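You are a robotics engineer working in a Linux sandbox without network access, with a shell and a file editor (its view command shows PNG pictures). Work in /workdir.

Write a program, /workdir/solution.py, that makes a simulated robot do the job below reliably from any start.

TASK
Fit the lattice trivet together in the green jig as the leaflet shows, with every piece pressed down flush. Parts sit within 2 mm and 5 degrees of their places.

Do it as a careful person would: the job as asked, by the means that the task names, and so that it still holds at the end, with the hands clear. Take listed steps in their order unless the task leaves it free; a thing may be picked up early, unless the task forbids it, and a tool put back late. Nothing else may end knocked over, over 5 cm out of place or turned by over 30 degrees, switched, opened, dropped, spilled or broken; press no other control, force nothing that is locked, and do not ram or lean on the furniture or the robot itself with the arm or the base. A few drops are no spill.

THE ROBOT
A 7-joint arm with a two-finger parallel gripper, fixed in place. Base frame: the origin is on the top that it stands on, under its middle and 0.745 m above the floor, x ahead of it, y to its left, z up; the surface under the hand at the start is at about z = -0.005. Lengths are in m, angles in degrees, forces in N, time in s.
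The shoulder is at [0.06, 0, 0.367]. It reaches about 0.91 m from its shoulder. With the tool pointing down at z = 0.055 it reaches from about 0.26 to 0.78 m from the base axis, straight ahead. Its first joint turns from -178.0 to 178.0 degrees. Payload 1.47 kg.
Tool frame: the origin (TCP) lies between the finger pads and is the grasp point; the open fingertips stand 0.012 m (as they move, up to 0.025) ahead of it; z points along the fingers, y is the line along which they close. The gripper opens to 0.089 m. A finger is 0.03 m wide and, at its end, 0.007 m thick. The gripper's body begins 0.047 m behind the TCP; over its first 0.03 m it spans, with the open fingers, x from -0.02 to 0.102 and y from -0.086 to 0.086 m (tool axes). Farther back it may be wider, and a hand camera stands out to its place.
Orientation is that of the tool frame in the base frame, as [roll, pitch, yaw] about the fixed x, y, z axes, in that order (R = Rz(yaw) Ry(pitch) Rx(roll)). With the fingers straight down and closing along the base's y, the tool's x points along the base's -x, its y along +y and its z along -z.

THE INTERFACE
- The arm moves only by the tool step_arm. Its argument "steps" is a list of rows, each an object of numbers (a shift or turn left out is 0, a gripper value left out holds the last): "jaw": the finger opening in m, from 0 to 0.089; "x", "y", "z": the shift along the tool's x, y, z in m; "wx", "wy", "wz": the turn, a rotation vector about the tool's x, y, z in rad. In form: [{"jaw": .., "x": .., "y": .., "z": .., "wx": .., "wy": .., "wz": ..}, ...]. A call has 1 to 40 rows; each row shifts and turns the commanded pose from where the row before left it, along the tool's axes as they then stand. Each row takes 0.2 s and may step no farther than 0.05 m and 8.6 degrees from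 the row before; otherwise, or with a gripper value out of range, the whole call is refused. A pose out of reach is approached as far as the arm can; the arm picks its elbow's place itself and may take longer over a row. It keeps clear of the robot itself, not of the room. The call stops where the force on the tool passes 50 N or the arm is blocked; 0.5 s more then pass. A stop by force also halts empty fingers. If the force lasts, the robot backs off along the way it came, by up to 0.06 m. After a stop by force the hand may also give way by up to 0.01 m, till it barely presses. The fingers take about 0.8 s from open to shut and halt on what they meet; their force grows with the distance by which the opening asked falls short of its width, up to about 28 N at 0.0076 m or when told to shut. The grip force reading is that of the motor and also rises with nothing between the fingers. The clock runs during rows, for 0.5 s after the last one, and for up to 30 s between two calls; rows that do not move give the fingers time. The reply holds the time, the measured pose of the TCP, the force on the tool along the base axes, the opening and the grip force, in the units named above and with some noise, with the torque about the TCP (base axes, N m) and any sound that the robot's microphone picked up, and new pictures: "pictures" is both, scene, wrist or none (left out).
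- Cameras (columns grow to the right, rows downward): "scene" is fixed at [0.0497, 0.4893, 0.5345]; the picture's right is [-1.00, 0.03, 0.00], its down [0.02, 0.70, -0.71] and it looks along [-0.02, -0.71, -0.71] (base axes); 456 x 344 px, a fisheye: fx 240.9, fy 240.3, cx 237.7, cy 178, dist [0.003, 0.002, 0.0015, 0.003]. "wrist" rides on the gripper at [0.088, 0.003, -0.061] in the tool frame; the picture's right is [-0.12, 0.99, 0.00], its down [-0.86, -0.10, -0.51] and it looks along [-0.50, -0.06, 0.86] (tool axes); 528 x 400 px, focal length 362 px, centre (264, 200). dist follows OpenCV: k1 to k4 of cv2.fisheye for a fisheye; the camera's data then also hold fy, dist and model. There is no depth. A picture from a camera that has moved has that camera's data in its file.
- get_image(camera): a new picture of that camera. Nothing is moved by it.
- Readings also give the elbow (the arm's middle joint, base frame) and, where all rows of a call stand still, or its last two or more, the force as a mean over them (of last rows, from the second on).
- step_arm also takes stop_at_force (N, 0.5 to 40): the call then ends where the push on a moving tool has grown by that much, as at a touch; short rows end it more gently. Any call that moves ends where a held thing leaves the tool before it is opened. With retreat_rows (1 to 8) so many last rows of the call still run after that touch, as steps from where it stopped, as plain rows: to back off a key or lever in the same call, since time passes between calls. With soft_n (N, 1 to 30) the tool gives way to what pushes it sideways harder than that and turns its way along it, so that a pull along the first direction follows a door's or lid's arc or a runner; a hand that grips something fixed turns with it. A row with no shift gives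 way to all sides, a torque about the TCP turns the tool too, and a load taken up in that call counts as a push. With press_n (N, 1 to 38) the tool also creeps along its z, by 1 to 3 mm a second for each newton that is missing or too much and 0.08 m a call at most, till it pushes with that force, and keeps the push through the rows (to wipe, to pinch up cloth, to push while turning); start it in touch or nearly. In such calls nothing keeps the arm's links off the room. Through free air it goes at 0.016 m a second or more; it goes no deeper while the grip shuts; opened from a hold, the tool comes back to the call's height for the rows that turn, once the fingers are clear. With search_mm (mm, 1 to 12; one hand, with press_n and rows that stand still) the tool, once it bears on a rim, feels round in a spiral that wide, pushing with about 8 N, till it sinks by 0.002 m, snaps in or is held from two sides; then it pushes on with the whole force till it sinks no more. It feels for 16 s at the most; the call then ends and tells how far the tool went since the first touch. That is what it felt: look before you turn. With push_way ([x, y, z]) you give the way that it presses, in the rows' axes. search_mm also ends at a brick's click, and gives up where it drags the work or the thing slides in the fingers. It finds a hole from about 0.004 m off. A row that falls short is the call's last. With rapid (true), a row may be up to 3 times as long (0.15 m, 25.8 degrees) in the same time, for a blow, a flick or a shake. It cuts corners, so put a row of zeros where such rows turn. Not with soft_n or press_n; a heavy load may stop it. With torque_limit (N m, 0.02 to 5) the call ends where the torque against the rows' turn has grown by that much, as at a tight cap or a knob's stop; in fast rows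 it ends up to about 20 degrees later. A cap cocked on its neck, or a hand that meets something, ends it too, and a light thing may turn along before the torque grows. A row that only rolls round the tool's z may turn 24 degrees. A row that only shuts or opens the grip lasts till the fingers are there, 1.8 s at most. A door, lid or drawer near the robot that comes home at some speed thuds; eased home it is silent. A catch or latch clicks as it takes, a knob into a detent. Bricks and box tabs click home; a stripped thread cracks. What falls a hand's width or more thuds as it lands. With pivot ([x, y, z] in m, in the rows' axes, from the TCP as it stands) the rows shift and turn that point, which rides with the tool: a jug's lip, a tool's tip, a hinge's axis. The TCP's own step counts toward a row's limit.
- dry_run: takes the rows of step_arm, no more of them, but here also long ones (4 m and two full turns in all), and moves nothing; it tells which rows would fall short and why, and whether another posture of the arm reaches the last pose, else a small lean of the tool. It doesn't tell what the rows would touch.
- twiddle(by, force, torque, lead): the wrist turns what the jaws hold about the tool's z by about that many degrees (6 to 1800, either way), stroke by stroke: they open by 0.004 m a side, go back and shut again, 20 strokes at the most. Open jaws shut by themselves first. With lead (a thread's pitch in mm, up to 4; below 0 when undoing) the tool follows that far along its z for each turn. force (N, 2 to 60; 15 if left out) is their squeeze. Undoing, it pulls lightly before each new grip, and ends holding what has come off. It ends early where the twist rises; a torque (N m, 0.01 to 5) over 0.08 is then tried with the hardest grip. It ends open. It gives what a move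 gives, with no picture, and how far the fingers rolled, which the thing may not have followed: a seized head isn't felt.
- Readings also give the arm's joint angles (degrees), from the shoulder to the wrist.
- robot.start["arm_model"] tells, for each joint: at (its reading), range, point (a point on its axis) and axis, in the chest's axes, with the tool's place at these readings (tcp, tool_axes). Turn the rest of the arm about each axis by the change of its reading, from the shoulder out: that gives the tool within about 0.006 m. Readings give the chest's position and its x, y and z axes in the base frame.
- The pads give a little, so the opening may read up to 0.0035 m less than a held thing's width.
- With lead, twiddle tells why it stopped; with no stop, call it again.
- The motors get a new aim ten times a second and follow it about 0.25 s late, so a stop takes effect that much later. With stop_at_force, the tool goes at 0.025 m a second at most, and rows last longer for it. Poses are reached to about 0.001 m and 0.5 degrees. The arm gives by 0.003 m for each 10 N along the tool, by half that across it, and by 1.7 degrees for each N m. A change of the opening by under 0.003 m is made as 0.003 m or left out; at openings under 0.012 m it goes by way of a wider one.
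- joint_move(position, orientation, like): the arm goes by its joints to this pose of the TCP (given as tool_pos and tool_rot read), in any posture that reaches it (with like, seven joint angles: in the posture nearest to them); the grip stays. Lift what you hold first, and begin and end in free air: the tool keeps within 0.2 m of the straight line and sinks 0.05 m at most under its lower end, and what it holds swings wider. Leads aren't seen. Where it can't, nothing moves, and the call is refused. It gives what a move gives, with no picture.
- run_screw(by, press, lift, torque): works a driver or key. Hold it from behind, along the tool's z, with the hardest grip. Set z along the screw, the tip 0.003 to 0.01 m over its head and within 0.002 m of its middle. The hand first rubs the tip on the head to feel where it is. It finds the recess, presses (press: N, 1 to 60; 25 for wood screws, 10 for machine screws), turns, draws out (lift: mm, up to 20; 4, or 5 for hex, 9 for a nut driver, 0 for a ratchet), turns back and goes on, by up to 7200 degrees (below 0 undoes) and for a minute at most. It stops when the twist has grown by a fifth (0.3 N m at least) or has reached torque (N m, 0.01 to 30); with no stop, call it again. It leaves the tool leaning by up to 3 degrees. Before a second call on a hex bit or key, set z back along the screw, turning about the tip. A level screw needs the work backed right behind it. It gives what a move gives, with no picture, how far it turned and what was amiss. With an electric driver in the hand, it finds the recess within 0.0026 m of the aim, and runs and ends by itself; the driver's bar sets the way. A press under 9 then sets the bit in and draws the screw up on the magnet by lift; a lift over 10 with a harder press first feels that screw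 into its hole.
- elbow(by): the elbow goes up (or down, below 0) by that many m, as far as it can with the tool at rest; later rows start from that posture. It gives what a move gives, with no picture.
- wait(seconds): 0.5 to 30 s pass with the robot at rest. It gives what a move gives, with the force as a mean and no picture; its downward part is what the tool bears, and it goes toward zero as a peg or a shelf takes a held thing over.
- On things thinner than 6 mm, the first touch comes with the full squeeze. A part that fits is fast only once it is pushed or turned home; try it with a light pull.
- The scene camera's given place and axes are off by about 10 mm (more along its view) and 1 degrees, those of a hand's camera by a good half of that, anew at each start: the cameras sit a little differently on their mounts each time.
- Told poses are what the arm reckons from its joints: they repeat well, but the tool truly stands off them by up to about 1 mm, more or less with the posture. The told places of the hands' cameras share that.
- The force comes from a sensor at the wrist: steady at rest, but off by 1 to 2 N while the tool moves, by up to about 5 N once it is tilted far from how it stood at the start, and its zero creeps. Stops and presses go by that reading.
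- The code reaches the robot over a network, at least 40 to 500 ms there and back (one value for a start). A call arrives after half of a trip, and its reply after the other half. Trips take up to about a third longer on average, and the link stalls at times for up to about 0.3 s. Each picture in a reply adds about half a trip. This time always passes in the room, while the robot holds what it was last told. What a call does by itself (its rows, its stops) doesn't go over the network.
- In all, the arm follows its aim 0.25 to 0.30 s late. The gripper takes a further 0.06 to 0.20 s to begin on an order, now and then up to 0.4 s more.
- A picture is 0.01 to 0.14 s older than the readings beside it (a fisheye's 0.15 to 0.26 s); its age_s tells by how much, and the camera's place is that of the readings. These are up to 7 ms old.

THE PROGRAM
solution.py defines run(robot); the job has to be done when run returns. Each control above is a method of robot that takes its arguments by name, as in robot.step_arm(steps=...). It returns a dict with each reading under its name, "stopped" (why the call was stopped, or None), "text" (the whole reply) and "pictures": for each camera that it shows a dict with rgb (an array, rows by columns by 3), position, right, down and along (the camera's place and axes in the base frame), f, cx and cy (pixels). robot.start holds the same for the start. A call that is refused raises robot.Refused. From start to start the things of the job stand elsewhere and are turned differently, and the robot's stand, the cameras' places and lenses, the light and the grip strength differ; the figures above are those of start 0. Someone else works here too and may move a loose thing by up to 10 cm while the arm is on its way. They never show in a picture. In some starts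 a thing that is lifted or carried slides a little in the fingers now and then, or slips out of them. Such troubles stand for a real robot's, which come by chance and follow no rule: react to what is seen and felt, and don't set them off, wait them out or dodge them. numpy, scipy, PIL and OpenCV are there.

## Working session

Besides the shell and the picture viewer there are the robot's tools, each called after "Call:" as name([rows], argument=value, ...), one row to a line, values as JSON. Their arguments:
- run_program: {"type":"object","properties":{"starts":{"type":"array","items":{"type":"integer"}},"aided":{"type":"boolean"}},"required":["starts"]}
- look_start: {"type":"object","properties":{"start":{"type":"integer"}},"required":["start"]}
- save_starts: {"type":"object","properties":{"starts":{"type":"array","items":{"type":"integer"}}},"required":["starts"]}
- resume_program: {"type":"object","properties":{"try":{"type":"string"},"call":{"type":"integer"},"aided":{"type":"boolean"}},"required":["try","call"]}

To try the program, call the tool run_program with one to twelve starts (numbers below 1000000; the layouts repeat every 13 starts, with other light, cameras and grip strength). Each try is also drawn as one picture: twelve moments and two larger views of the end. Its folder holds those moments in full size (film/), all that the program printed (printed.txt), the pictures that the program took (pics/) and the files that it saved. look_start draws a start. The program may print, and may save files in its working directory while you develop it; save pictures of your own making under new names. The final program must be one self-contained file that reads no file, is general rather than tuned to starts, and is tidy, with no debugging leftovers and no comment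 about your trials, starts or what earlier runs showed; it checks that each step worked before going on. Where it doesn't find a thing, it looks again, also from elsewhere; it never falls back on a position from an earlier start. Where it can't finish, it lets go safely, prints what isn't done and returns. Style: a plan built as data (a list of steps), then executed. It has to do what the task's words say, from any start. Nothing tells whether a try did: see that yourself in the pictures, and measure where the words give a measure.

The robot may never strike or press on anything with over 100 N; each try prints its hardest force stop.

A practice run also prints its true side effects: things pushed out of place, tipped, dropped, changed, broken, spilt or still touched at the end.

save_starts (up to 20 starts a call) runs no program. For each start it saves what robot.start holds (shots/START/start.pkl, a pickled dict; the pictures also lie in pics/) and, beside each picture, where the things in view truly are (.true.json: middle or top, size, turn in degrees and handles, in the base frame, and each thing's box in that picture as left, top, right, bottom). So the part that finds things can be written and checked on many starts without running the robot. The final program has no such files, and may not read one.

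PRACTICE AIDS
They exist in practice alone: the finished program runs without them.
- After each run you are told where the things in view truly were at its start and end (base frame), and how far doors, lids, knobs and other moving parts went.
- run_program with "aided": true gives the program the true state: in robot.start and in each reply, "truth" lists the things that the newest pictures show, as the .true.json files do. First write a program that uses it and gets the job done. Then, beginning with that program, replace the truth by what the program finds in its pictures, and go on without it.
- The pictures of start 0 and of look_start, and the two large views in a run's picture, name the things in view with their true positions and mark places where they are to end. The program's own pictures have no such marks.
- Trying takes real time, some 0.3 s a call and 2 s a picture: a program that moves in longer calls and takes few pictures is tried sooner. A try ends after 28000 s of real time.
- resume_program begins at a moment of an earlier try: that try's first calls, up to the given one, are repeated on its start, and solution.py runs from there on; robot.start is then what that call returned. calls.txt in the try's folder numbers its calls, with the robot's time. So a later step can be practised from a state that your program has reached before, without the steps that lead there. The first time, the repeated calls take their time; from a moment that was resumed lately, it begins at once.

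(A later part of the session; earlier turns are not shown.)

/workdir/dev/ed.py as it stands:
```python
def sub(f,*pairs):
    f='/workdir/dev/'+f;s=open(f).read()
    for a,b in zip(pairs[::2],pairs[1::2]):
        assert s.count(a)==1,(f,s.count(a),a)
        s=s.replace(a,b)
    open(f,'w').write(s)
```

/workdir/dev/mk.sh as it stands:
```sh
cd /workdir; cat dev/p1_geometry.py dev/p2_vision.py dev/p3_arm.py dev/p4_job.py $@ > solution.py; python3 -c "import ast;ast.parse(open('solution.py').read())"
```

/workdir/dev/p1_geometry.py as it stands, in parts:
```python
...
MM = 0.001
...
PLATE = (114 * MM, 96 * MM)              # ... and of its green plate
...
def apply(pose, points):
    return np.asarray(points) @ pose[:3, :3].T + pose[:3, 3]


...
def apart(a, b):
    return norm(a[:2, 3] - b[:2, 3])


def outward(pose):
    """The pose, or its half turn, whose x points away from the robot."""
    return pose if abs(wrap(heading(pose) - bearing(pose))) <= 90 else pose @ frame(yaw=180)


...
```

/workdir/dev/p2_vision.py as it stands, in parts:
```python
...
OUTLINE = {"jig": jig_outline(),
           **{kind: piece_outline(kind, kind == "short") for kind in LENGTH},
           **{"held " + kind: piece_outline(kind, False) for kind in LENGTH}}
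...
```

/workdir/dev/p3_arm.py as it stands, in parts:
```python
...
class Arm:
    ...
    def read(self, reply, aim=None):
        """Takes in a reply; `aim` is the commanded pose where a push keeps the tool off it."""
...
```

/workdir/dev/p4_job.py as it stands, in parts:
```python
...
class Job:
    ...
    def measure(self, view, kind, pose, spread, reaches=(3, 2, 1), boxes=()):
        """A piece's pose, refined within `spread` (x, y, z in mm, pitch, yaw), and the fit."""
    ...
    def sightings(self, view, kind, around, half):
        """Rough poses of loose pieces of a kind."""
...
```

```bash
cd /workdir; cat dev/p4_job.py
```

```text
# ---------------------------------------------------------------- the plan

@dataclass(eq=False)
class Step:
    """One piece: where its top belongs in the jig at size 1, and where along it to press."""
    name: str
    kind: str
    seat: np.ndarray
    presses: tuple = (0.0,)


def make_plan():
    """The leaflet's order: short strips, long strips across them, then a diamond of diagonals."""
    plan = [Step(f"short strip {n}", "short", frame(k * PITCH, 0, HEIGHT, yaw=90))
            for n, k in enumerate((-1, 0, 1), 1)]
    plan += [Step(f"long strip {n}", "long", frame(0, k * PITCH, HEIGHT), (0.0, -PITCH, PITCH))
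             for n, k in enumerate((0, -1, 1), 1)]
    plan += [Step(f"diagonal {n}", "diagonal", frame(a * PITCH / 2, b * PITCH / 2, HEIGHT, yaw=-45 * a * b))
             for n, (a, b) in enumerate(product((1, -1), (-1, 1)), 1)]
    return plan


# Grips in the order of preference: (place along the piece, most lean in degrees).
GRIPS = {"short": ((0.0, 20), (-PITCH / 2, 36)),
         "long": ((PITCH / 2, 16), (-PITCH / 2, 26), (-1.46 * PITCH, 36)),
         "diagonal": ((0.0, 24),)}
GRIP_DEPTH = {"short": 9.5 * MM, "long": 10 * MM, "diagonal": 8 * MM}
# How far over its seat a piece meets the rim of its place.
RIM = {"short": HEIGHT / 3, "long": HEIGHT, "diagonal": HEIGHT}
# Shifts along and across a piece, in mm, that are tried in turn while it lands on that rim.
FEELS = sorted(product(np.arange(-3, 4) * 1.2, (-1, 0, 1)), key=lambda s: np.hypot(s[0], 1.8 * s[1]))


# ---------------------------------------------------------------- the job

class Job:
    def __init__(self, robot):
        self.arm = Arm(robot)
        self.jig, self.size = None, 1.0
        self.done = []
        self.last_seen = {}
        self.holder_drawn = False

    # Finding the jig.

    def find_jig(self):
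        arm = self.arm
        ahead = bearing(arm.pose)
        arm.unwind()
        for turn in (0, -40, 40, 80, -80, -120, 120):
            now = bearing(arm.pose)
            ways = np.linspace(now, np.clip(ahead + turn, -160, 160), 6)[1:]
            arm.move(*[frame(SHOULDER_AT[0], yaw=way) @ frame(0.38, 0, 0.4, pitch=-45) @ DOWN for way in ways])
            score, jig, _ = spot_jig(arm.view())
            if score > 0.6 and self.measure_jig(jig):
                return
        raise Setback("the green jig wasn't found")

    def measure_jig(self, jig):
        """Measures the jig and the camera's mount from several sides; True if the views agree."""
        arm = self.arm
        views = [arm.look(jig, 0.45, lean=20)]
        score, jig, size = spot_jig(views[0])
        if score < 0.6:
            return False
        error = np.eye(4)
        for distance, swing, lean in ((0.27, 0, 15), (0.26, -80, 0), (0.17, 0, 0), (0.22, 90, 0)):
            jig, size, error, _ = calibrate(views, jig, size, error)
            views.append(arm.look(jig, distance, swing, lean))
        jig, size, error, support = calibrate(views, jig, size, error)
        if support < 0.6:
            return False
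        jig = frame(z=self.press_on(outward(jig), 8, 12 * MM)) @ jig
        jig, self.size, arm.mount_error, support = calibrate(views, jig, size, error, 0.02 * MM)
        self.jig = jig if apply(inv(jig), SHOULDER_AT)[1] > 0 else jig @ frame(yaw=180)
        return support > 0.7

    def seat(self, step):
        return outward(self.jig @ scaled(self.size) @ step.seat @ scaled(1 / self.size))

    def box(self, kind, pose):
        """The room that a piece takes, just short of its top."""
        half = np.array([LENGTH[kind] + 2 * MM, THICK + 2 * MM, HEIGHT - 3 * MM]) * self.size / 2
        return pose @ frame(z=-HEIGHT * self.size / 2), half

    # Finding pieces.

    def measure(self, view, kind, pose, spread, reaches=(3, 2, 1), boxes=()):
        """A piece's pose, refined within `spread` (x, y, z in mm, pitch, yaw), and the fit."""
        def moved(v):
            return pose @ frame(*v[:3] * MM, 0, *v[3:])

        fit = fit_outlines([(view, kind)], lambda v: [inv(view.camera) @ moved(v) @ scaled(self.size)],
                           spread, reaches, boxes)
        return moved(fit.values), fit

    def sightings(self, view, kind, around, half):
        """Rough poses of loose pieces of a kind."""
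        level = self.jig[2, 3] + (HOLDER_FLOOR + HEIGHT - PLATE_TOP) * self.size
        around = frame(*around[:2, 3], level)
        found = spot_pieces(view, kind, self.size, around, half)
        rivals = spot_pieces(view, "long", self.size, around, half) if kind == "short" else []
        return [outward(pose) for score, pose in found
                if (abs(apply(inv(self.jig), pose[:3, 3]))[:2] > PLATE).any()
                and not any(other > score and apart(pose, at) < 30 * MM for other, at in rivals)]

    def pieces_at(self, place, kind):
        """The upright loose pieces of a kind that a close look at a place shows."""
        view = self.arm.look(place, 0.26)
        fits = [self.measure(view, kind, pose, (3, 2, 0.3, 0, 2)) for pose in self.sightings(view, kind, place, 0.22)]
        return [pose for pose, fit in fits if fit.support > 0.55 and fit.ends > 0.3]

    def leads(self, kind):
        """Places worth a close look: where the kind was last seen, then what wider views show."""
        if kind in self.last_seen:
            yield self.last_seen[kind]
        for way in (20, 160, 90, -30, -150):
            place = self.jig @ frame(yaw=way) @ frame(x=0.22)
            yield from self.sightings(self.arm.look(place, 0.45, lean=20), kind, place, 0.36)[:3]

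    def find(self, kind):
        """The loose pieces of a kind that stand together, the nearest to the robot first."""
        for place in self.leads(kind):
            pieces = self.pieces_at(place, kind)
            if pieces:
                self.last_seen[kind] = frame(*np.mean(pieces, 0)[:3, 3])
                return sorted(pieces, key=radius)
        raise Setback("no such piece was found")

    # Handling a piece.

    def grip(self, kind, piece):
        """The tool's pose, in a piece's frame, for the best grip in reach, and its lean."""
        for along, most in GRIPS[kind]:
            for lean in range(0, most + 1, 2):
                depth = GRIP_DEPTH[kind] * self.size - FINGER * np.sin(np.radians(lean))
                grip = frame(along * self.size, 0, -depth, pitch=-lean) @ DOWN @ frame(z=-TIP)
                if in_reach(piece @ grip):
                    return grip
        raise Setback("the piece is out of reach")

    def holding(self):
        return abs(self.arm.width - THICK * self.size) < 3 * MM

    def grasp(self, kind, piece):
        """Shuts the fingers on a piece: its pose in the tool's frame."""
        arm = self.arm
        grip = self.grip(kind, piece)
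        arm.jaws(28 * MM)
        arm.travel(frame(z=45 * MM) @ piece @ grip)
        piece, fit = self.measure(arm.view(), kind, piece, (3, 2, 0.3, 0, 2))
        if fit.support < 0.55 or fit.ends < 0.3:
            raise Setback("the piece isn't where it was seen")
        arm.go(frame(z=16 * MM) @ piece @ grip)
        arm.go(piece @ grip, stride=4 * MM, stop_at_force=6)
        arm.jaws(0)
        if not self.holding():
            raise Setback(f"the fingers shut to {arm.width / MM:.1f} mm")
        hold = inv(arm.pose) @ piece
        return frame(hold[0, 3], 0, hold[2, 3], 180, angles(hold)[1], 0)

    def draw_holder(self, strips):
        """Draws the holder a little nearer, by the gripped strip, if its last strip is hard to reach."""
        easy = frame(-PITCH / 2, pitch=-16) @ DOWN @ frame(z=-TIP)
        if self.holder_drawn or in_reach(strips[-1] @ easy):
            return
        self.holder_drawn = True
        middle = frame(*np.mean(strips, 0)[:3, 3])
        turn = np.clip(wrap(bearing(middle) - heading(strips[0])) / 4, -16, 16)
        shift = frame(*self.jig[:3, 1] * 32 * MM) @ middle @ frame(yaw=turn) @ inv(middle)
        self.arm.move(shift @ self.arm.pose, stride=3 * MM, stop_at_force=10)

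    def in_hand(self, view, kind, hold):
        piece, fit = self.measure(view, "held " + kind, view.tool @ hold, (2, 0.3, 0, 0, 0.2), (2, 1))
        return inv(view.tool) @ piece, fit

    def sight_seat(self, view, step, held):
        """The seat as the jig and the strips in it show it from just above."""
        seat = self.seat(step)
        things = [("jig", self.jig)] + [(s.kind, self.seat(s)) for s in self.done]
        boxes = [self.box(kind, pose) for kind, pose in things[1:] + [(step.kind, held)]]

        def moved(v):
            return seat @ frame(*v[:3] * MM, yaw=v[3])

        def poses(v):
            return [inv(view.camera) @ moved(v) @ inv(seat) @ pose @ scaled(self.size) for _, pose in things]

        fit = fit_outlines([(view, kind) for kind, _ in things], poses, (1, 1, 0.5, 0.3), (1.9, 1), boxes)
        return moved(fit.values)

    def insert(self, step, hold):
        """Carries the held piece over its seat and feels it in."""
        arm = self.arm
        rim = RIM[step.kind] * self.size
        arm.go(frame(z=12 * MM) @ arm.pose, stride=4 * MM)
        arm.travel(frame(z=30 * MM) @ self.seat(step) @ inv(hold), stride=15 * MM)
        if not self.holding():
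            raise Setback("the piece slipped out of the fingers")
        view = arm.view()
        hold, fit = self.in_hand(view, step.kind, hold)
        seat = self.sight_seat(view, step, view.tool @ hold)
        for along, across in FEELS:
            goal = seat @ frame(along * MM, across * MM) @ inv(hold)
            arm.go(frame(z=rim + 6 * MM) @ goal, stride=8 * MM)
            arm.go(frame(z=rim + 2 * MM) @ goal)
            left = arm.lower(goal, 4.5, 1.5 * MM)
            if left < max(3 * MM, rim / 3):
                return
        raise Setback("the piece didn't go into its place")

    def let_go(self):
        """Eases off, opens the fingers a little and lifts them clear."""
        arm = self.arm
        arm.move(arm.pose)
        arm.jaws(max(arm.width, 11 * MM))
        arm.move(frame(z=45 * MM) @ arm.pose, stride=10 * MM)

    def press_on(self, spot, force, room=7 * MM):
        """Presses a spot with the shut fingertips: how far over the spot they come to rest."""
        arm = self.arm
        goal = spot @ frame(z=TIP) @ DOWN
        if arm.width > 2 * MM:
            arm.jaws(0)
        arm.travel(frame(z=room) @ goal)
        arm.press(force)
        height = arm.pose[2, 3] - goal[2, 3]
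        arm.move(frame(z=room + force * GIVE) @ arm.pose)
        return height

    def press_home(self, step):
        """Presses a piece down and makes sure by touch that it is flush."""
        for along in step.presses:
            spot = self.seat(step) @ frame(x=along * self.size)
            height = self.press_on(spot, 20)
            if height > MM:
                height = self.press_on(spot, 36)
            if abs(height) > 1.5 * MM:
                raise Setback(f"its top is {height / MM:+.1f} mm off flush")

    def seated(self, view, step):
        boxes = [self.box(s.kind, self.seat(s)) for s in self.done if s is not step]
        seat = self.seat(step)
        piece, fit = self.measure(view, step.kind, seat, (2, 1, 0.5, 0.5, 1), (2, 1), boxes)
        return fit.support > 0.5 and apart(piece, seat) < 2.5 * MM

    def fit_piece(self, step):
        pieces = self.find(step.kind)
        hold = self.grasp(step.kind, pieces[0])
        if step.kind == "long":
            self.draw_holder(pieces)
        self.insert(step, hold)
        self.let_go()
        if not self.seated(self.arm.view(), step):
            raise Setback("it isn't seen in its place")

    def carry_out(self, step):
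        for attempt in range(2):
            try:
                if not attempt:
                    self.fit_piece(step)
                elif not self.seated(self.arm.look(self.seat(step), 0.25), step):
                    self.arm.look(self.seat(step), 0.45)
                    break
                self.press_home(step)
            except Setback as setback:
                print(f"{step.name}: {setback}")
                self.let_go()
            else:
                self.done.append(step)
                return
        raise Setback(f"{step.name} couldn't be fitted")


def run(robot):
    plan = make_plan()
    job = Job(robot)
    try:
        job.find_jig()
        for step in plan:
            job.carry_out(step)
        job.arm.look(job.jig, 0.26)
        print("The trivet is fitted together and pressed flush.")
    except (Setback, robot.Refused) as setback:
        job.let_go()
        print(f"Stopped: {setback}. Not done: {', '.join(s.name for s in plan if s not in job.done)}.")
```

```bash
cd /workdir; ls runs/018_start4 runs/018_start4/* | head -60; tail -40 runs/018_start4/out.txt; cat dev/show.py; cat dev/t6.py; sed -n 95,112p runs/018_start4/calls.txt | cut -c1-300
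```

```text
runs/018_start4/calls.txt
runs/018_start4/film.png
runs/018_start4/log.pkl
runs/018_start4/out.txt
runs/018_start4/printed.txt
runs/018_start4/solution.py

runs/018_start4:
calls.txt
film
film.png
log.pkl
out.txt
pics
printed.txt
solution.py

runs/018_start4/film:
00_0s.png
01_13s.png
02_37s.png
03_52s.png
04_68s.png
05_86s.png
06_98s.png
07_117s.png
08_131s.png
09_148s.png
10_179s.png
11_189s.png

runs/018_start4/pics:
000_scene.json
000_scene.png
000_wrist.json
000_wrist.png
006_wrist.json
006_wrist.png
009_wrist.json
009_wrist.png
011_wrist.json
011_wrist.png
014_wrist.json
014_wrist.png
016_wrist.json
016_wrist.png
019_wrist.json
019_wrist.png
027_wrist.json
027_wrist.png
029_wrist.json
029_wrist.png
033_wrist.json
033_wrist.png
041_wrist.json
041_wrist.png
056_wrist.json
056_wrist.png
064_wrist.json
064_wrist.png
  measure pieces_at short [ 1.02 -0.72 -0.39  0.    0.01] sup 0.92 ends 0.78 n 112 TRUE [-0.8  0.3  0.3] yaw -0 tilt 0
 view 12 call 54 t 98.0 [67.5, 51.8, 12.5, 82.3, -13.5, 47.0, -19.3]
  measure grasp short [-0.58  0.05 -0.42  0.    0.01] sup 0.90 ends 0.72 n 112 TRUE [0.2 0.3 0.6] yaw 0 tilt 0
  hold [-0.07  0.   14.84] [180.    0.1   0. ] w 0.0056 27.1 call 57
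 view 13 call 60 t 111.2 [61.8, 32.8, -8.6, 119.5, 10.2, 28.1, 48.2]
  measure in_hand held short [ 0.39 -0.24  0.    0.   -0.06] sup 0.78 ends 0.75 n 41 TRUE [ 0.2 -0.2  0.8] yaw -0 tilt 0
  seat [-0.18 -0.02 -0.26] 0.00
  lower insert 4.5 left 4.0 off [-0.31 -0.04] F [-1.63 -1.67  4.9 ] T [-0.06 -0.24 -0.08] call 66
  lower insert 4.5 left 4.3 off [0.56 0.64] F [ 0.27 -1.59  6.2 ] T [-0.03  0.02 -0.05] call 73
  lower insert 4.5 left 4.4 off [0.38 0.14] F [-1.43 -1.66  5.1 ] T [-0.04 -0.02 -0.03] call 79
  lower insert 4.5 left -0.5 off [0.1  0.68] F [-0.87 -0.74  6.3 ] T [-0.09 -0.02 -0.02] call 89
 view 14 call 93 t 147.8 [61.5, 30.8, -8.7, 119.9, 11.6, 29.6, 46.6]
  measure seated short [-0.37  0.2  -0.03 -0.31 -0.01] sup 0.97 ends 0.91 n 112 TRUE [0.1 0.1 0. ] yaw -0 tilt 0
  press 20 -0.5 call 97
===== short strip 3 call 97
 view 15 call 99 t 158.8 [67.0, 34.9, 8.3, 92.2, -6.8, 43.2, 2.8]
  measure pieces_at short [ 0.18  0.44 -0.47  0.    0.03] sup 0.95 ends 0.84 n 112 TRUE [-0.6  0.4  0.4] yaw -0 tilt 0
  measure pieces_at short [ 0.21  1.67 -0.03  0.   -3.22] sup 0.40 ends 0.00 n 102 TRUE [-10.4 144.5  -0.1] yaw 27 tilt 0
  measure pieces_at short [-0.89 -1.13 -0.    0.    0.73] sup 0.32 ends 0.56 n 19 TRUE [-197.4   33.    -0.1] yaw -77 tilt 0
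  measure pieces_at short [-0.51  0.79 -0.    0.    0.35] sup 0.21 ends 0.25 n 24 TRUE [-161.7   97.6   -0.1] yaw 72 tilt 0
 view 16 call 102 t 163.9 [65.2, 56.2, 12.4, 73.8, -13.2, 51.5, -23.9]
  measure grasp short [-0.32 -0.11 -0.02  0.   -0.09] sup 0.88 ends 0.75 n 112 TRUE [-0.3  0.5  0.4] yaw 0 tilt 0
  hold [ 0.09  0.   14.66] [180.    0.1   0. ] w 0.0056 27.0 call 105
   !! 107 stopped in row 10: the held thing left the tool; the commanded pose is now the measured one
short strip 3: the arm stopped: stopped in row 10: the held thing left the tool; the commanded pose is now the measured one
 view 17 call 112 t 181.5 [52.6, 17.6, 1.4, 120.4, 0.0, 31.8, -1.7]
  measure seated short [-0.81 -0.36 -0.22  0.05  1.3 ] sup 0.15 ends 0.31 n 112 TRUE [ -0.5 -49.1   0.2] yaw -2 tilt 0
 view 18 call 114 t 184.3 [50.9, 15.8, 2.6, 89.0, -0.3, 65.2, -2.3]
Stopped: short strip 3 couldn't be fitted. Not done: short strip 3, long strip 1, long strip 2, long strip 3, diagonal 1, diagonal 2, diagonal 3, diagonal 4.
END short strip 1 TRUE [ 0.1  0.1 -0. ] yaw -0 tilt 0
END short strip 2 TRUE [-0.2  0.3 -0. ] yaw -0 tilt 0
END short strip 3 TRUE [ -0.2 -49.5  -0. ] yaw -0 tilt 0
END long strip 1 TRUE [266.7 -68.8  -2. ] yaw -10 tilt 0
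END long strip 2 TRUE [258.6 -61.5  -2. ] yaw -10 tilt 0
END long strip 3 TRUE [274.8 -76.2  -2. ] yaw -10 tilt 0
END diagonal 1 TRUE [-132.2  228.    -2. ] yaw -56 tilt 0
END diagonal 2 TRUE [-217.1 -131.7   -2. ] yaw 34 tilt 0
END diagonal 3 TRUE [-192.8  -97.    -2. ] yaw 34 tilt 0
END diagonal 4 TRUE [-132.2  157.6   -2. ] yaw -56 tilt 0
cpu 10.784085562
exec(open('/workdir/dev/lib.py').read())
cols,sc=int(sys.argv[1]),float(sys.argv[2]);ims=[];lab=[]
for a in sys.argv[3:]:
    r,ks=a.split(':');j,V=load(r)
    for k in ks.split(','): ims.append(draw(V[int(k)],sc=sc));lab.append(r+':'+k)
mont(ims,cols,labels=lab)
exec(open('/workdir/dev/lib.py').read())
C=pickle.load(open('data/cal.pkl','rb'))
def sets():
  for s in range(13):
    L=pickle.load(open(f'data/survey{s}.pkl','rb'))['log'];j=Job.__new__(Job);j.jig,j.size,me,_=C[s];j.done=[]
    for k,kinds in ((0,list(NM)),(1,list(NM)),(9,['long','short']),(10,['short']),(11,['diagonal'])):
        r=L[k];p=r['pictures']['wrist'];v=View(p,r['width'],inv(frame(*r['tool_pos'],*r['tool_rot']))@told_pose(p),me);v.truth=r['truth']
        for kind in kinds: yield (s,k),j,v,kind
R={}
for tag,j,v,kind in sets():
    level=j.jig[2,3]+(HOLDER_FLOOR+HEIGHT-PLATE_TOP)*j.size
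    c=v.camera[:3,3]+v.camera[:3,2]*(level-v.camera[2,3])/v.camera[2,2]
    tr=[frame(*t['centre'][:2],level,yaw=t['yaw']) for t in v.truth if t['name']==NM[kind]];hit=set();far=tag[1]<2
    for sc,p in spot_pieces(v,kind,j.size,frame(*c),0.4 if far else .22):
        q,f=j.measure(v,kind,p,(3,2,.3,0,2),(4,2,1))
        d=[apart(t,q) for t in tr]+[9];i=int(np.argmin(d));ok=d[i]<.03
        if ok: hit.add(i);e0=inv(tr[i])@p;e=inv(tr[i])@q;R.setdefault((kind,far,'true'),[]).append((sc,f.support,f.ends,abs(e0[0,3])*1e3,abs(e0[1,3])*1e3,abs(e[0,3])*1e3,abs(e[1,3])*1e3,abs(wrap(heading(e),180))))
        else: R.setdefault((kind,far,'false'),[]).append((sc,f.support,f.ends))
        if not ok and sc>.7 and f.support>.6: print('FALSE',tag,kind,sc,f.support,f.ends,apply(inv(j.jig),q[:3,3]))
    for i,t in enumerate(tr):
        P=apply(t,[[x*LENGTH[kind]*.55,0,0] for x in (-1,0,1)])
        if i not in hit and v.shows(v.project(P)).all() and not hidden(v.camera[:3,3],P,v.fingers).any(): print('MISS',tag,kind)
for k in sorted(R):
    a=np.array(R[k]);print(k,len(a),'\n   min',a.min(0),'\n   med',np.median(a,0),'\n   max',a.max(0))
95 151.1 s step_arm
96 153.3 s step_arm
97 154.9 s step_arm
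98 158.8 s step_arm
99 158.9 s get_image
100 161.2 s step_arm
101 163.9 s step_arm
102 164.0 s get_image
103 165.6 s step_arm
104 167.8 s step_arm
105 169.1 s step_arm
106 171.0 s step_arm
107 173.5 s step_arm
108 175.0 s step_arm
109 176.1 s step_arm
110 178.6 s step_arm
111 181.5 s step_arm
112 181.6 s get_image
```

View /workdir/start0/pics/000_scene.png

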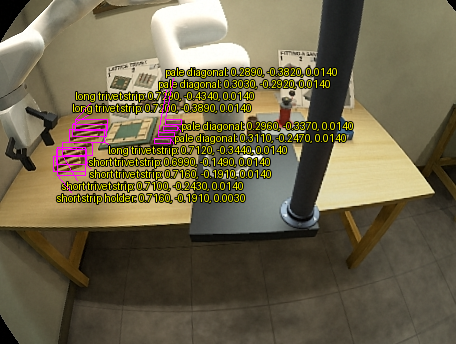

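```bash
cd /workdir; python3 dev/show.py 2 1.5 018_start4:17,18 018_start2:1,30
```

```text
(no output)
```

View /tmp/m.png

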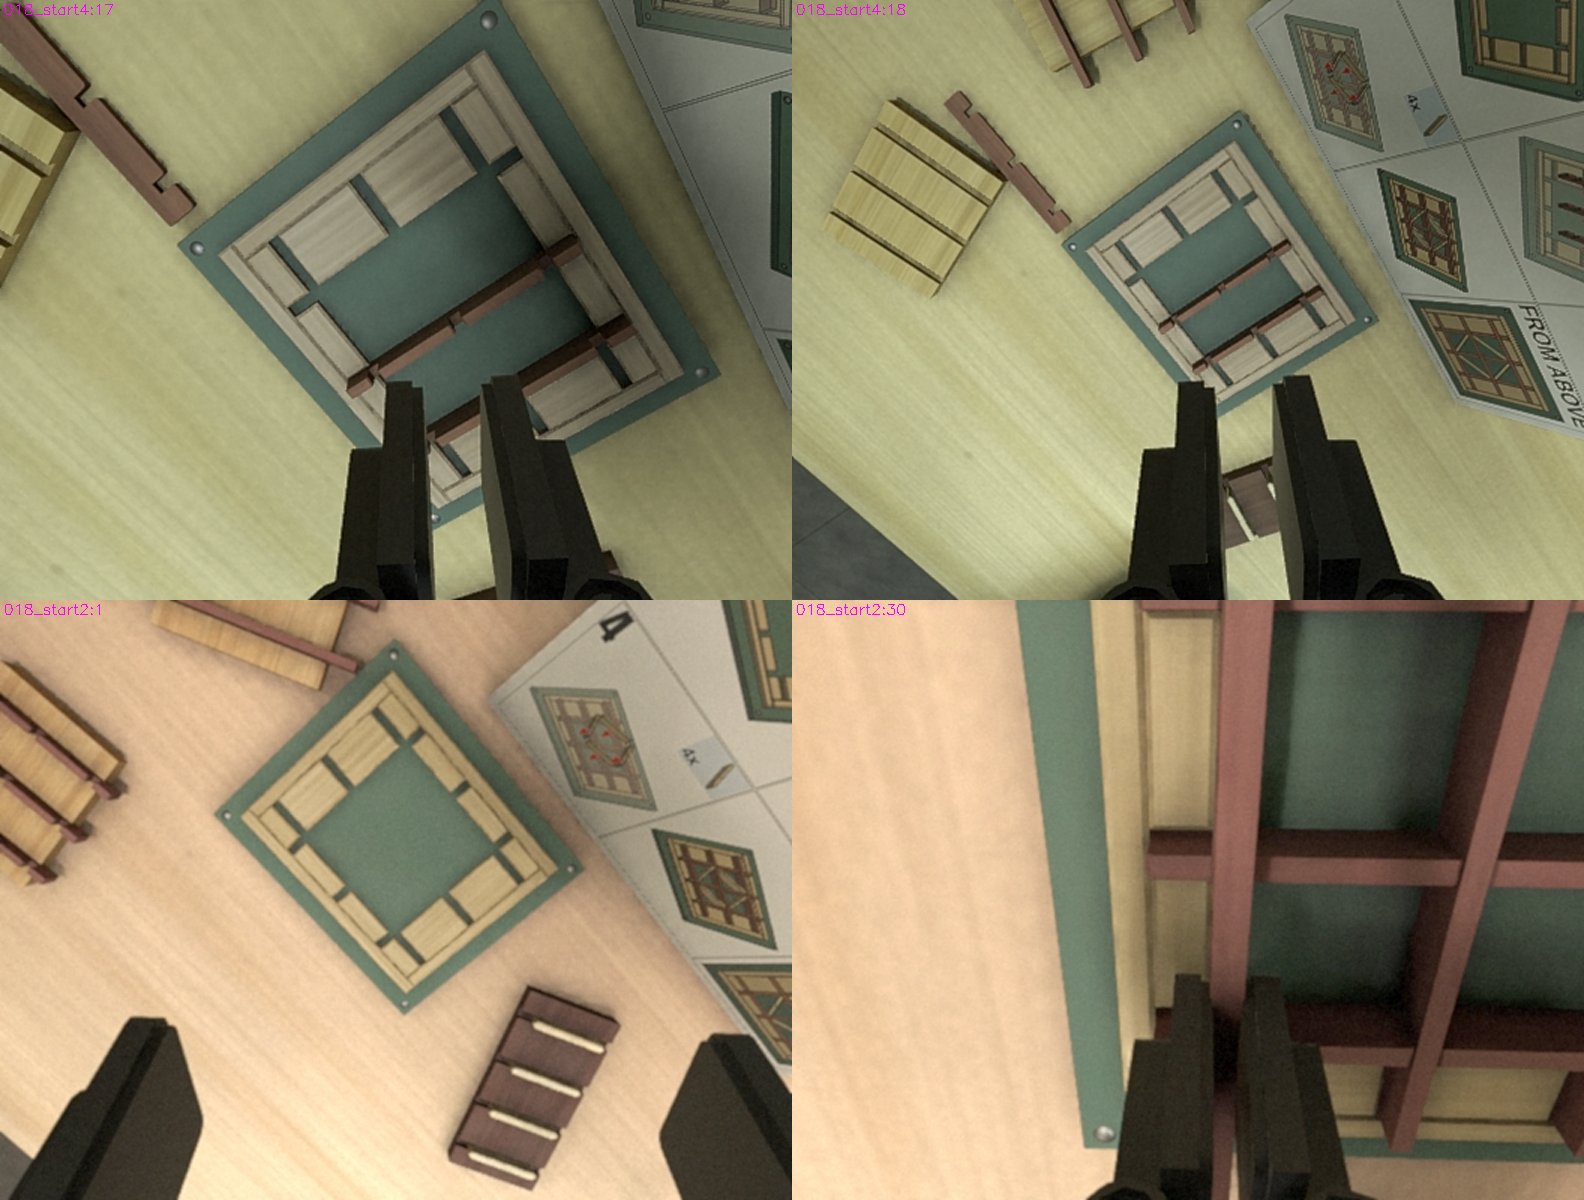

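```bash
cd /workdir; cat > /tmp/e.py <<'EOF'
exec(open('/workdir/dev/ed.py').read())
sub('p4_job.py',
'''        return [outward(pose) for score, pose in found
                if (abs(apply(inv(self.jig), pose[:3, 3]))[:2] > PLATE).any()
                and not any(other > score and apart(pose, at) < 30 * MM for other, at in rivals)]
''','''        return [outward(pose) for score, pose in found if score > 0.6 and self.beside_jig(pose)
                and not any(other > score and apart(pose, at) < 30 * MM for other, at in rivals)]

    def beside_jig(self, pose):
        """Whether a place is neither on the jig nor behind it, where the leaflet's drawings are."""
        x, y, _ = apply(inv(self.jig), pose[:3, 3])
        return (abs(x) > PLATE[0] or y > PLATE[1]) and y > -0.2

    def upright(self, view, kind, pose):
        """The exact pose of an upright piece that a view shows whole near `pose`, if there is one."""
        pose, fit = self.measure(view, kind, pose, (3, 2, 0.3, 0, 2), (4, 2, 1))
        whole = fit.count > 0.9 * len(OUTLINE[kind][0])
        return pose if whole and fit.support > 0.75 and fit.ends > 0.45 else None
''',
'''        fits = [self.measure(view, kind, pose, (3, 2, 0.3, 0, 2)) for pose in self.sightings(view, kind, place, 0.22)]
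        return [pose for pose, fit in fits if fit.support > 0.55 and fit.ends > 0.3]
''','''        pieces = [self.upright(view, kind, pose) for pose in self.sightings(view, kind, place, 0.22)]
        return [pose for pose in pieces if pose is not None]
''')
EOF
python3 /tmp/e.py; sh dev/mk.sh dev/harness.py; grep -h "measure pieces_at" runs/018_start[23]/out.txt | awk '{print}' | head -60; grep -h "measure grasp" runs/018_start[23]/out.txt; python3 -c "
exec(open('dev/lib.py').read())
print({k:len(v[0]) for k,v in OUTLINE.items()})"
```

```text
  measure pieces_at short [ 0.64 -0.49 -0.05  0.   -0.41] sup 0.93 ends 0.82 n 105 TRUE [-1.  -0.  -0.2] yaw 0 tilt 0
  measure pieces_at short [1.05 0.89 0.01 0.   3.61] sup 0.92 ends 0.75 n 106 TRUE [-0.5 -0.3 -0.2] yaw 0 tilt 0
  measure pieces_at short [ 2.53  1.49  0.02  0.   -0.42] sup 0.62 ends 0.14 n 107 TRUE [-22.9  -0.7  -0.2] yaw 0 tilt 0
  measure pieces_at short [-2.56 -2.38  0.08  0.    1.07] sup 0.70 ends 0.20 n 69 TRUE [104.9 131.1  -0.3] yaw -21 tilt 0
  measure pieces_at short [1.05 0.6  0.   0.   2.02] sup 0.24 ends 0.50 n 37 TRUE [-201.2   29.4   -0.2] yaw 78 tilt 0
  measure pieces_at short [-0.29 -0.28 -0.07  0.   -0.48] sup 0.95 ends 0.86 n 105 TRUE [-0.4 -0.9 -0.2] yaw 0 tilt 0
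  measure pieces_at short [ 2.51 -1.01 -0.41 -0.   -0.55] sup 0.69 ends 0.53 n 112 TRUE [-1.2 -0.2  0.2] yaw 1 tilt 0
  measure pieces_at short [ 1.29 -0.6  -0.39  0.   -0.42] sup 0.91 ends 0.84 n 112 TRUE [-1.6 -0.4  0.2] yaw 0 tilt 0
  measure pieces_at long [1.75 0.86 0.03 0.   0.95] sup 0.98 ends 1.00 n 124 TRUE [-1.6  0.7 -0.2] yaw 0 tilt 0
  measure pieces_at long [-1.75 -0.27  0.01  0.   -0.98] sup 0.99 ends 1.00 n 88 TRUE [-1.1  0.9 -0.2] yaw -0 tilt 0
  measure pieces_at long [-0.15 -1.34  0.    0.   -2.82] sup 0.51 ends 0.00 n 106 TRUE [-97.8   0.1  -0.2] yaw -0 tilt 0
  measure pieces_at long [-1.71 -1.1   0.    0.   -0.85] sup 1.00 ends 1.00 n 59 TRUE [-1.2  0.1 -0.2] yaw -0 tilt 0
  measure pieces_at long [ 0.29  0.58  0.29  0.   -0.11] sup 0.98 ends 0.88 n 124 TRUE [-0.6 -0.2 -0.5] yaw 0 tilt 0
  measure pieces_at long [ 0.    1.35  0.02  0.   -0.01] sup 0.78 ends 0.00 n 117 TRUE [-34.   -0.4  -0.2] yaw 0 tilt 0
  measure pieces_at long [-0.17 -2.02 -0.04  0.   -1.95] sup 0.21 ends 0.00 n 70 TRUE [ -78.4 -150.6   -0.2] yaw 12 tilt 0
  measure pieces_at long [ 0.01  0.71  0.02  0.   -0.39] sup 0.24 ends 0.00 n 114 TRUE [  -1.2 -175.8   -0.2] yaw 6 tilt 0
  measure pieces_at long [ 0.59  0.12  0.    0.   -0.36] sup 0.54 ends 0.75 n 54 TRUE [ -93.4 -175.8   -0.2] yaw 6 tilt 0
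  measure pieces_at long [-0.1   1.31 -0.01  0.   -0.32] sup 0.10 ends 0.75 n 115 TRUE [ 95.5 -19.6  -0.2] yaw -54 tilt 0
  measure pieces_at long [-0.29  1.44  0.01  0.    0.03] sup 0.99 ends 1.00 n 86 TRUE [-1.2 -0.5 -0.2] yaw -0 tilt 0
  measure pieces_at long [0.47 0.92 0.02 0.   1.58] sup 0.58 ends 1.00 n 62 TRUE [ -94.1 -143.3   -0.2] yaw 6 tilt 0
  measure pieces_at diagonal [-0.36 -0.26  0.15  0.   -1.22] sup 1.00 ends 1.00 n 76 TRUE [ 0.3 -1.1 -0.4] yaw 0 tilt 0
  measure pieces_at diagonal [ 0.38  0.28  0.25  0.   -1.63] sup 1.00 ends 1.00 n 76 TRUE [ 0.4 -0.9 -0.5] yaw 1 tilt 0
  measure pieces_at diagonal [ 0.7   0.27  0.2   0.   -1.37] sup 1.00 ends 1.00 n 76 TRUE [ 0.4 -1.6 -0.4] yaw 0 tilt 0
  measure pieces_at diagonal [-0.21  0.39  0.09  0.   -1.45] sup 1.00 ends 1.00 n 76 TRUE [-0.2 -0.8 -0.3] yaw 0 tilt 0
  measure pieces_at diagonal [-0.18 -0.54  0.12  0.   -1.46] sup 1.00 ends 1.00 n 76 TRUE [ 0.1 -0.5 -0.3] yaw 0 tilt 0
  measure pieces_at diagonal [ 0.07  0.8   0.17  0.   -1.46] sup 1.00 ends 1.00 n 76 TRUE [ 0.3 -0.5 -0.4] yaw 0 tilt 0
  measure pieces_at diagonal [ 0.98  0.21  0.22  0.   -1.55] sup 1.00 ends 1.00 n 76 TRUE [-0.2 -0.9 -0.4] yaw 1 tilt 0
  measure pieces_at short [ 0.6  -1.15 -0.16  0.    2.24] sup 0.98 ends 0.94 n 112 TRUE [ 0.1 -0.7 -0. ] yaw -0 tilt 0
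  measure pieces_at short [ 0.23 -1.13  0.05  0.    0.24] sup 0.97 ends 1.00 n 112 TRUE [ 0.1  0.2 -0.2] yaw -0 tilt 0
  measure pieces_at short [ 1.57 -0.68 -0.2   0.    0.34] sup 0.94 ends 0.78 n 112 TRUE [0.2 0.2 0. ] yaw -0 tilt 0
  measure pieces_at short [ 1.19 -0.55 -0.11  0.   -1.73] sup 0.99 ends 1.00 n 112 TRUE [ 0.2 -0.4 -0.1] yaw -0 tilt 0
  measure pieces_at short [-0.89  0.51 -0.17 -0.   -1.66] sup 0.94 ends 0.78 n 112 TRUE [ 0.2  0.6 -0. ] yaw -0 tilt 0
  measure pieces_at short [-0.26 -1.59 -0.19  0.   -0.04] sup 1.00 ends 1.00 n 112 TRUE [0.4 0.1 0. ] yaw 0 tilt 0
  measure pieces_at long [ 1.11  2.35 -0.03  0.    0.42] sup 1.00 ends 1.00 n 124 TRUE [-0.2  0.1 -0.2] yaw -0 tilt 0
  measure pieces_at long [ 1.31  1.02 -0.03  0.    0.39] sup 0.99 ends 1.00 n 124 TRUE [-0.2 -0.6 -0.2] yaw -0 tilt 0
  measure pieces_at long [-0.93  0.93 -0.    0.   -1.56] sup 1.00 ends 1.00 n 98 TRUE [-0.3  0.8 -0.2] yaw -0 tilt 0
  measure pieces_at long [ 1.58 -0.73 -0.01  0.    0.73] sup 0.33 ends 0.38 n 95 TRUE [97.7  8.9 -0.2] yaw 9 tilt 0
  measure pieces_at long [-1.28  1.5  -0.02 -0.   -0.46] sup 1.00 ends 1.00 n 124 TRUE [ 0.4  0.5 -0.2] yaw 0 tilt 0
  measure pieces_at long [ 1.47  0.3  -0.1   0.   -0.52] sup 0.96 ends 1.00 n 124 TRUE [-0.2 -0.2 -0.1] yaw 1 tilt 0
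  measure pieces_at long [-1.37 -0.12  0.01  0.   -0.85] sup 0.36 ends 0.38 n 124 TRUE [-27.5 125.1   1.8] yaw -24 tilt 0
  measure pieces_at long [ 0.73  0.07 -0.03 -0.   -0.48] sup 1.00 ends 1.00 n 124 TRUE [-0.1 -0.9 -0.2] yaw 0 tilt 0
  measure pieces_at diagonal [-0.8   0.57  0.05  0.   -0.52] sup 1.00 ends 1.00 n 76 TRUE [-0.2  0.3 -0.2] yaw -0 tilt 0
  measure pieces_at diagonal [ 0.77  0.03 -0.03  0.   -0.72] sup 1.00 ends 1.00 n 76 TRUE [ 0.1 -0.9 -0.2] yaw -0 tilt 0
  measure pieces_at diagonal [ 0.93  0.29 -0.04  0.   -0.53] sup 0.99 ends 1.00 n 76 TRUE [ 0.2 -0.8 -0.1] yaw -0 tilt 0
  measure pieces_at diagonal [-1.07  0.4   0.02 -0.   -0.55] sup 0.99 ends 1.00 n 76 TRUE [-0.3  0.1 -0.2] yaw -0 tilt 0
  measure pieces_at diagonal [ 0.33 -0.12 -0.07  0.   -0.57] sup 1.00 ends 1.00 n 76 TRUE [ 0.  -1.2 -0.1] yaw -0 tilt 0
  measure pieces_at diagonal [ 0.52  0.14 -0.1   0.    1.28] sup 1.00 ends 1.00 n 76 TRUE [-0.2 -0.  -0.1] yaw -0 tilt 0
  measure pieces_at diagonal [ 0.45 -0.01 -0.1   0.   -0.56] sup 1.00 ends 1.00 n 76 TRUE [ 0.2 -1.  -0.1] yaw -0 tilt 0
  measure pieces_at diagonal [-1.15  0.07  0.04 -0.   -0.6 ] sup 1.00 ends 1.00 n 76 TRUE [ 0.3 -0.7 -0.2] yaw -0 tilt 0
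  measure pieces_at diagonal [ 0.84 -0.08  0.12  0.   -0.56] sup 1.00 ends 1.00 n 76 TRUE [ 0.1 -0.9 -0.3] yaw -0 tilt 0
  measure pieces_at diagonal [ 0.6  -0.18 -0.01  0.    1.33] sup 1.00 ends 1.00 n 76 TRUE [-0.  -0.9 -0.2] yaw -0 tilt 0
  measure grasp short [ 0.16  0.48 -0.16  0.    0.04] sup 0.78 ends 0.75 n 112 TRUE [-0.6 -0.8 -0.1] yaw 0 tilt 0
  measure grasp short [-0.08  0.05 -0.08  0.    0.05] sup 0.83 ends 0.69 n 112 TRUE [-0.3 -0.9 -0.1] yaw 0 tilt 0
  measure grasp short [-0.43 -0.32 -0.09  0.   -0.03] sup 0.76 ends 0.69 n 112 TRUE [-1.2 -0.1  0.3] yaw 0 tilt 0
  measure grasp long [-0.18  0.45 -0.19  0.   -0.07] sup 0.99 ends 1.00 n 98 TRUE [-1.  -0.3 -0. ] yaw -0 tilt 0
  measure grasp long [ 0.99 -0.07  0.33  0.   -0.01] sup 0.98 ends 1.00 n 102 TRUE [-1.6 -0.1 -0.8] yaw 0 tilt 0
  measure grasp long [ 0.26  0.03  0.4   0.   -0.13] sup 0.96 ends 1.00 n 94 TRUE [-1.5 -0.5 -0.6] yaw 0 tilt 0
  measure grasp diagonal [ 1.17 -0.68  0.24  0.   -0.12] sup 0.80 ends 0.50 n 76 TRUE [-0.8 -0.9 -0.7] yaw 0 tilt 0
  measure grasp diagonal [ 0.45 -0.17  0.13  0.   -0.  ] sup 0.83 ends 0.50 n 76 TRUE [-0.6 -0.6 -0.4] yaw 0 tilt 0
  measure grasp diagonal [ 0.47  0.18  0.26  0.   -0.17] sup 0.84 ends 0.56 n 76 TRUE [-0.2 -0.7 -0.6] yaw 1 tilt 0
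  measure grasp diagonal [ 1.18 -0.72  0.32  0.   -0.04] sup 0.88 ends 0.56 n 76 TRUE [-1.4 -0.2 -0.7] yaw 1 tilt 0
  measure grasp short [-0.07 -0.13 -0.33  0.    0.06] sup 0.95 ends 0.88 n 112 TRUE [0.2 0.3 0.1] yaw -0 tilt 0
  measure grasp short [-0.83  0.51 -0.32  0.   -0.08] sup 0.96 ends 0.88 n 112 TRUE [1.1 0.1 0.3] yaw -0 tilt 0
  measure grasp short [-0.15 -0.21 -0.11  0.    0.02] sup 0.96 ends 0.88 n 112 TRUE [0.6 0.3 0.1] yaw 0 tilt 0
  measure grasp long [ 0.31  0.58 -0.06  0.   -0.  ] sup 0.90 ends 1.00 n 120 TRUE [-0.6  0.2 -0.1] yaw -0 tilt 0
  measure grasp long [ 0.14  0.14 -0.07  0.    0.01] sup 0.99 ends 1.00 n 120 TRUE [ 0.3  0.4 -0.1] yaw 0 tilt 0
  measure grasp long [ 0.06 -0.24 -0.48  0.   -0.04] sup 0.98 ends 1.00 n 124 TRUE [-0.1 -0.6  0.3] yaw 1 tilt 0
  measure grasp diagonal [-0.27  0.43 -0.01  0.   -0.06] sup 0.88 ends 0.94 n 76 TRUE [ 0.1 -0.1 -0.2] yaw -0 tilt 0
  measure grasp diagonal [ 0.34 -0.1   0.1   0.    0.04] sup 0.91 ends 0.81 n 76 TRUE [-0.6  0.1 -0.2] yaw -0 tilt 0
  measure grasp diagonal [0.16 0.   0.24 0.   0.06] sup 0.89 ends 0.62 n 76 TRUE [ 0.2 -0.7 -0.5] yaw -0 tilt 0
  measure grasp diagonal [ 0.37 -0.34  0.18  0.    0.09] sup 0.82 ends 0.69 n 76 TRUE [-0.4 -0.6 -0.4] yaw -0 tilt 0
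{'jig': 480, 'short': 112, 'long': 124, 'diagonal': 76, 'held short': 100, 'held long': 124, 'held diagonal': 76}
```

```bash
cd /workdir; cat > /tmp/e.py <<'EOF'
exec(open('/workdir/dev/ed.py').read())
sub('p4_job.py',
'''        """The exact pose of an upright piece that a view shows whole near `pose`, if there is one."""
        pose, fit = self.measure(view, kind, pose, (3, 2, 0.3, 0, 2), (4, 2, 1))
        whole = fit.count > 0.9 * len(OUTLINE[kind][0])
        return pose if whole and fit.support > 0.75 and fit.ends > 0.45 else None
''','''        """The exact pose of an upright piece that a view shows near `pose`, if there is one."""
        pose, fit = self.measure(view, kind, pose, (3, 2, 0.3, 0, 2), (4, 2, 1))
        shown = fit.count > 0.45 * len(OUTLINE[kind][0])
        return pose if shown and fit.support > 0.7 and fit.ends > 0.45 else None
''')
EOF
python3 /tmp/e.py; sh dev/mk.sh dev/harness.py
```

```text
(no output)
```

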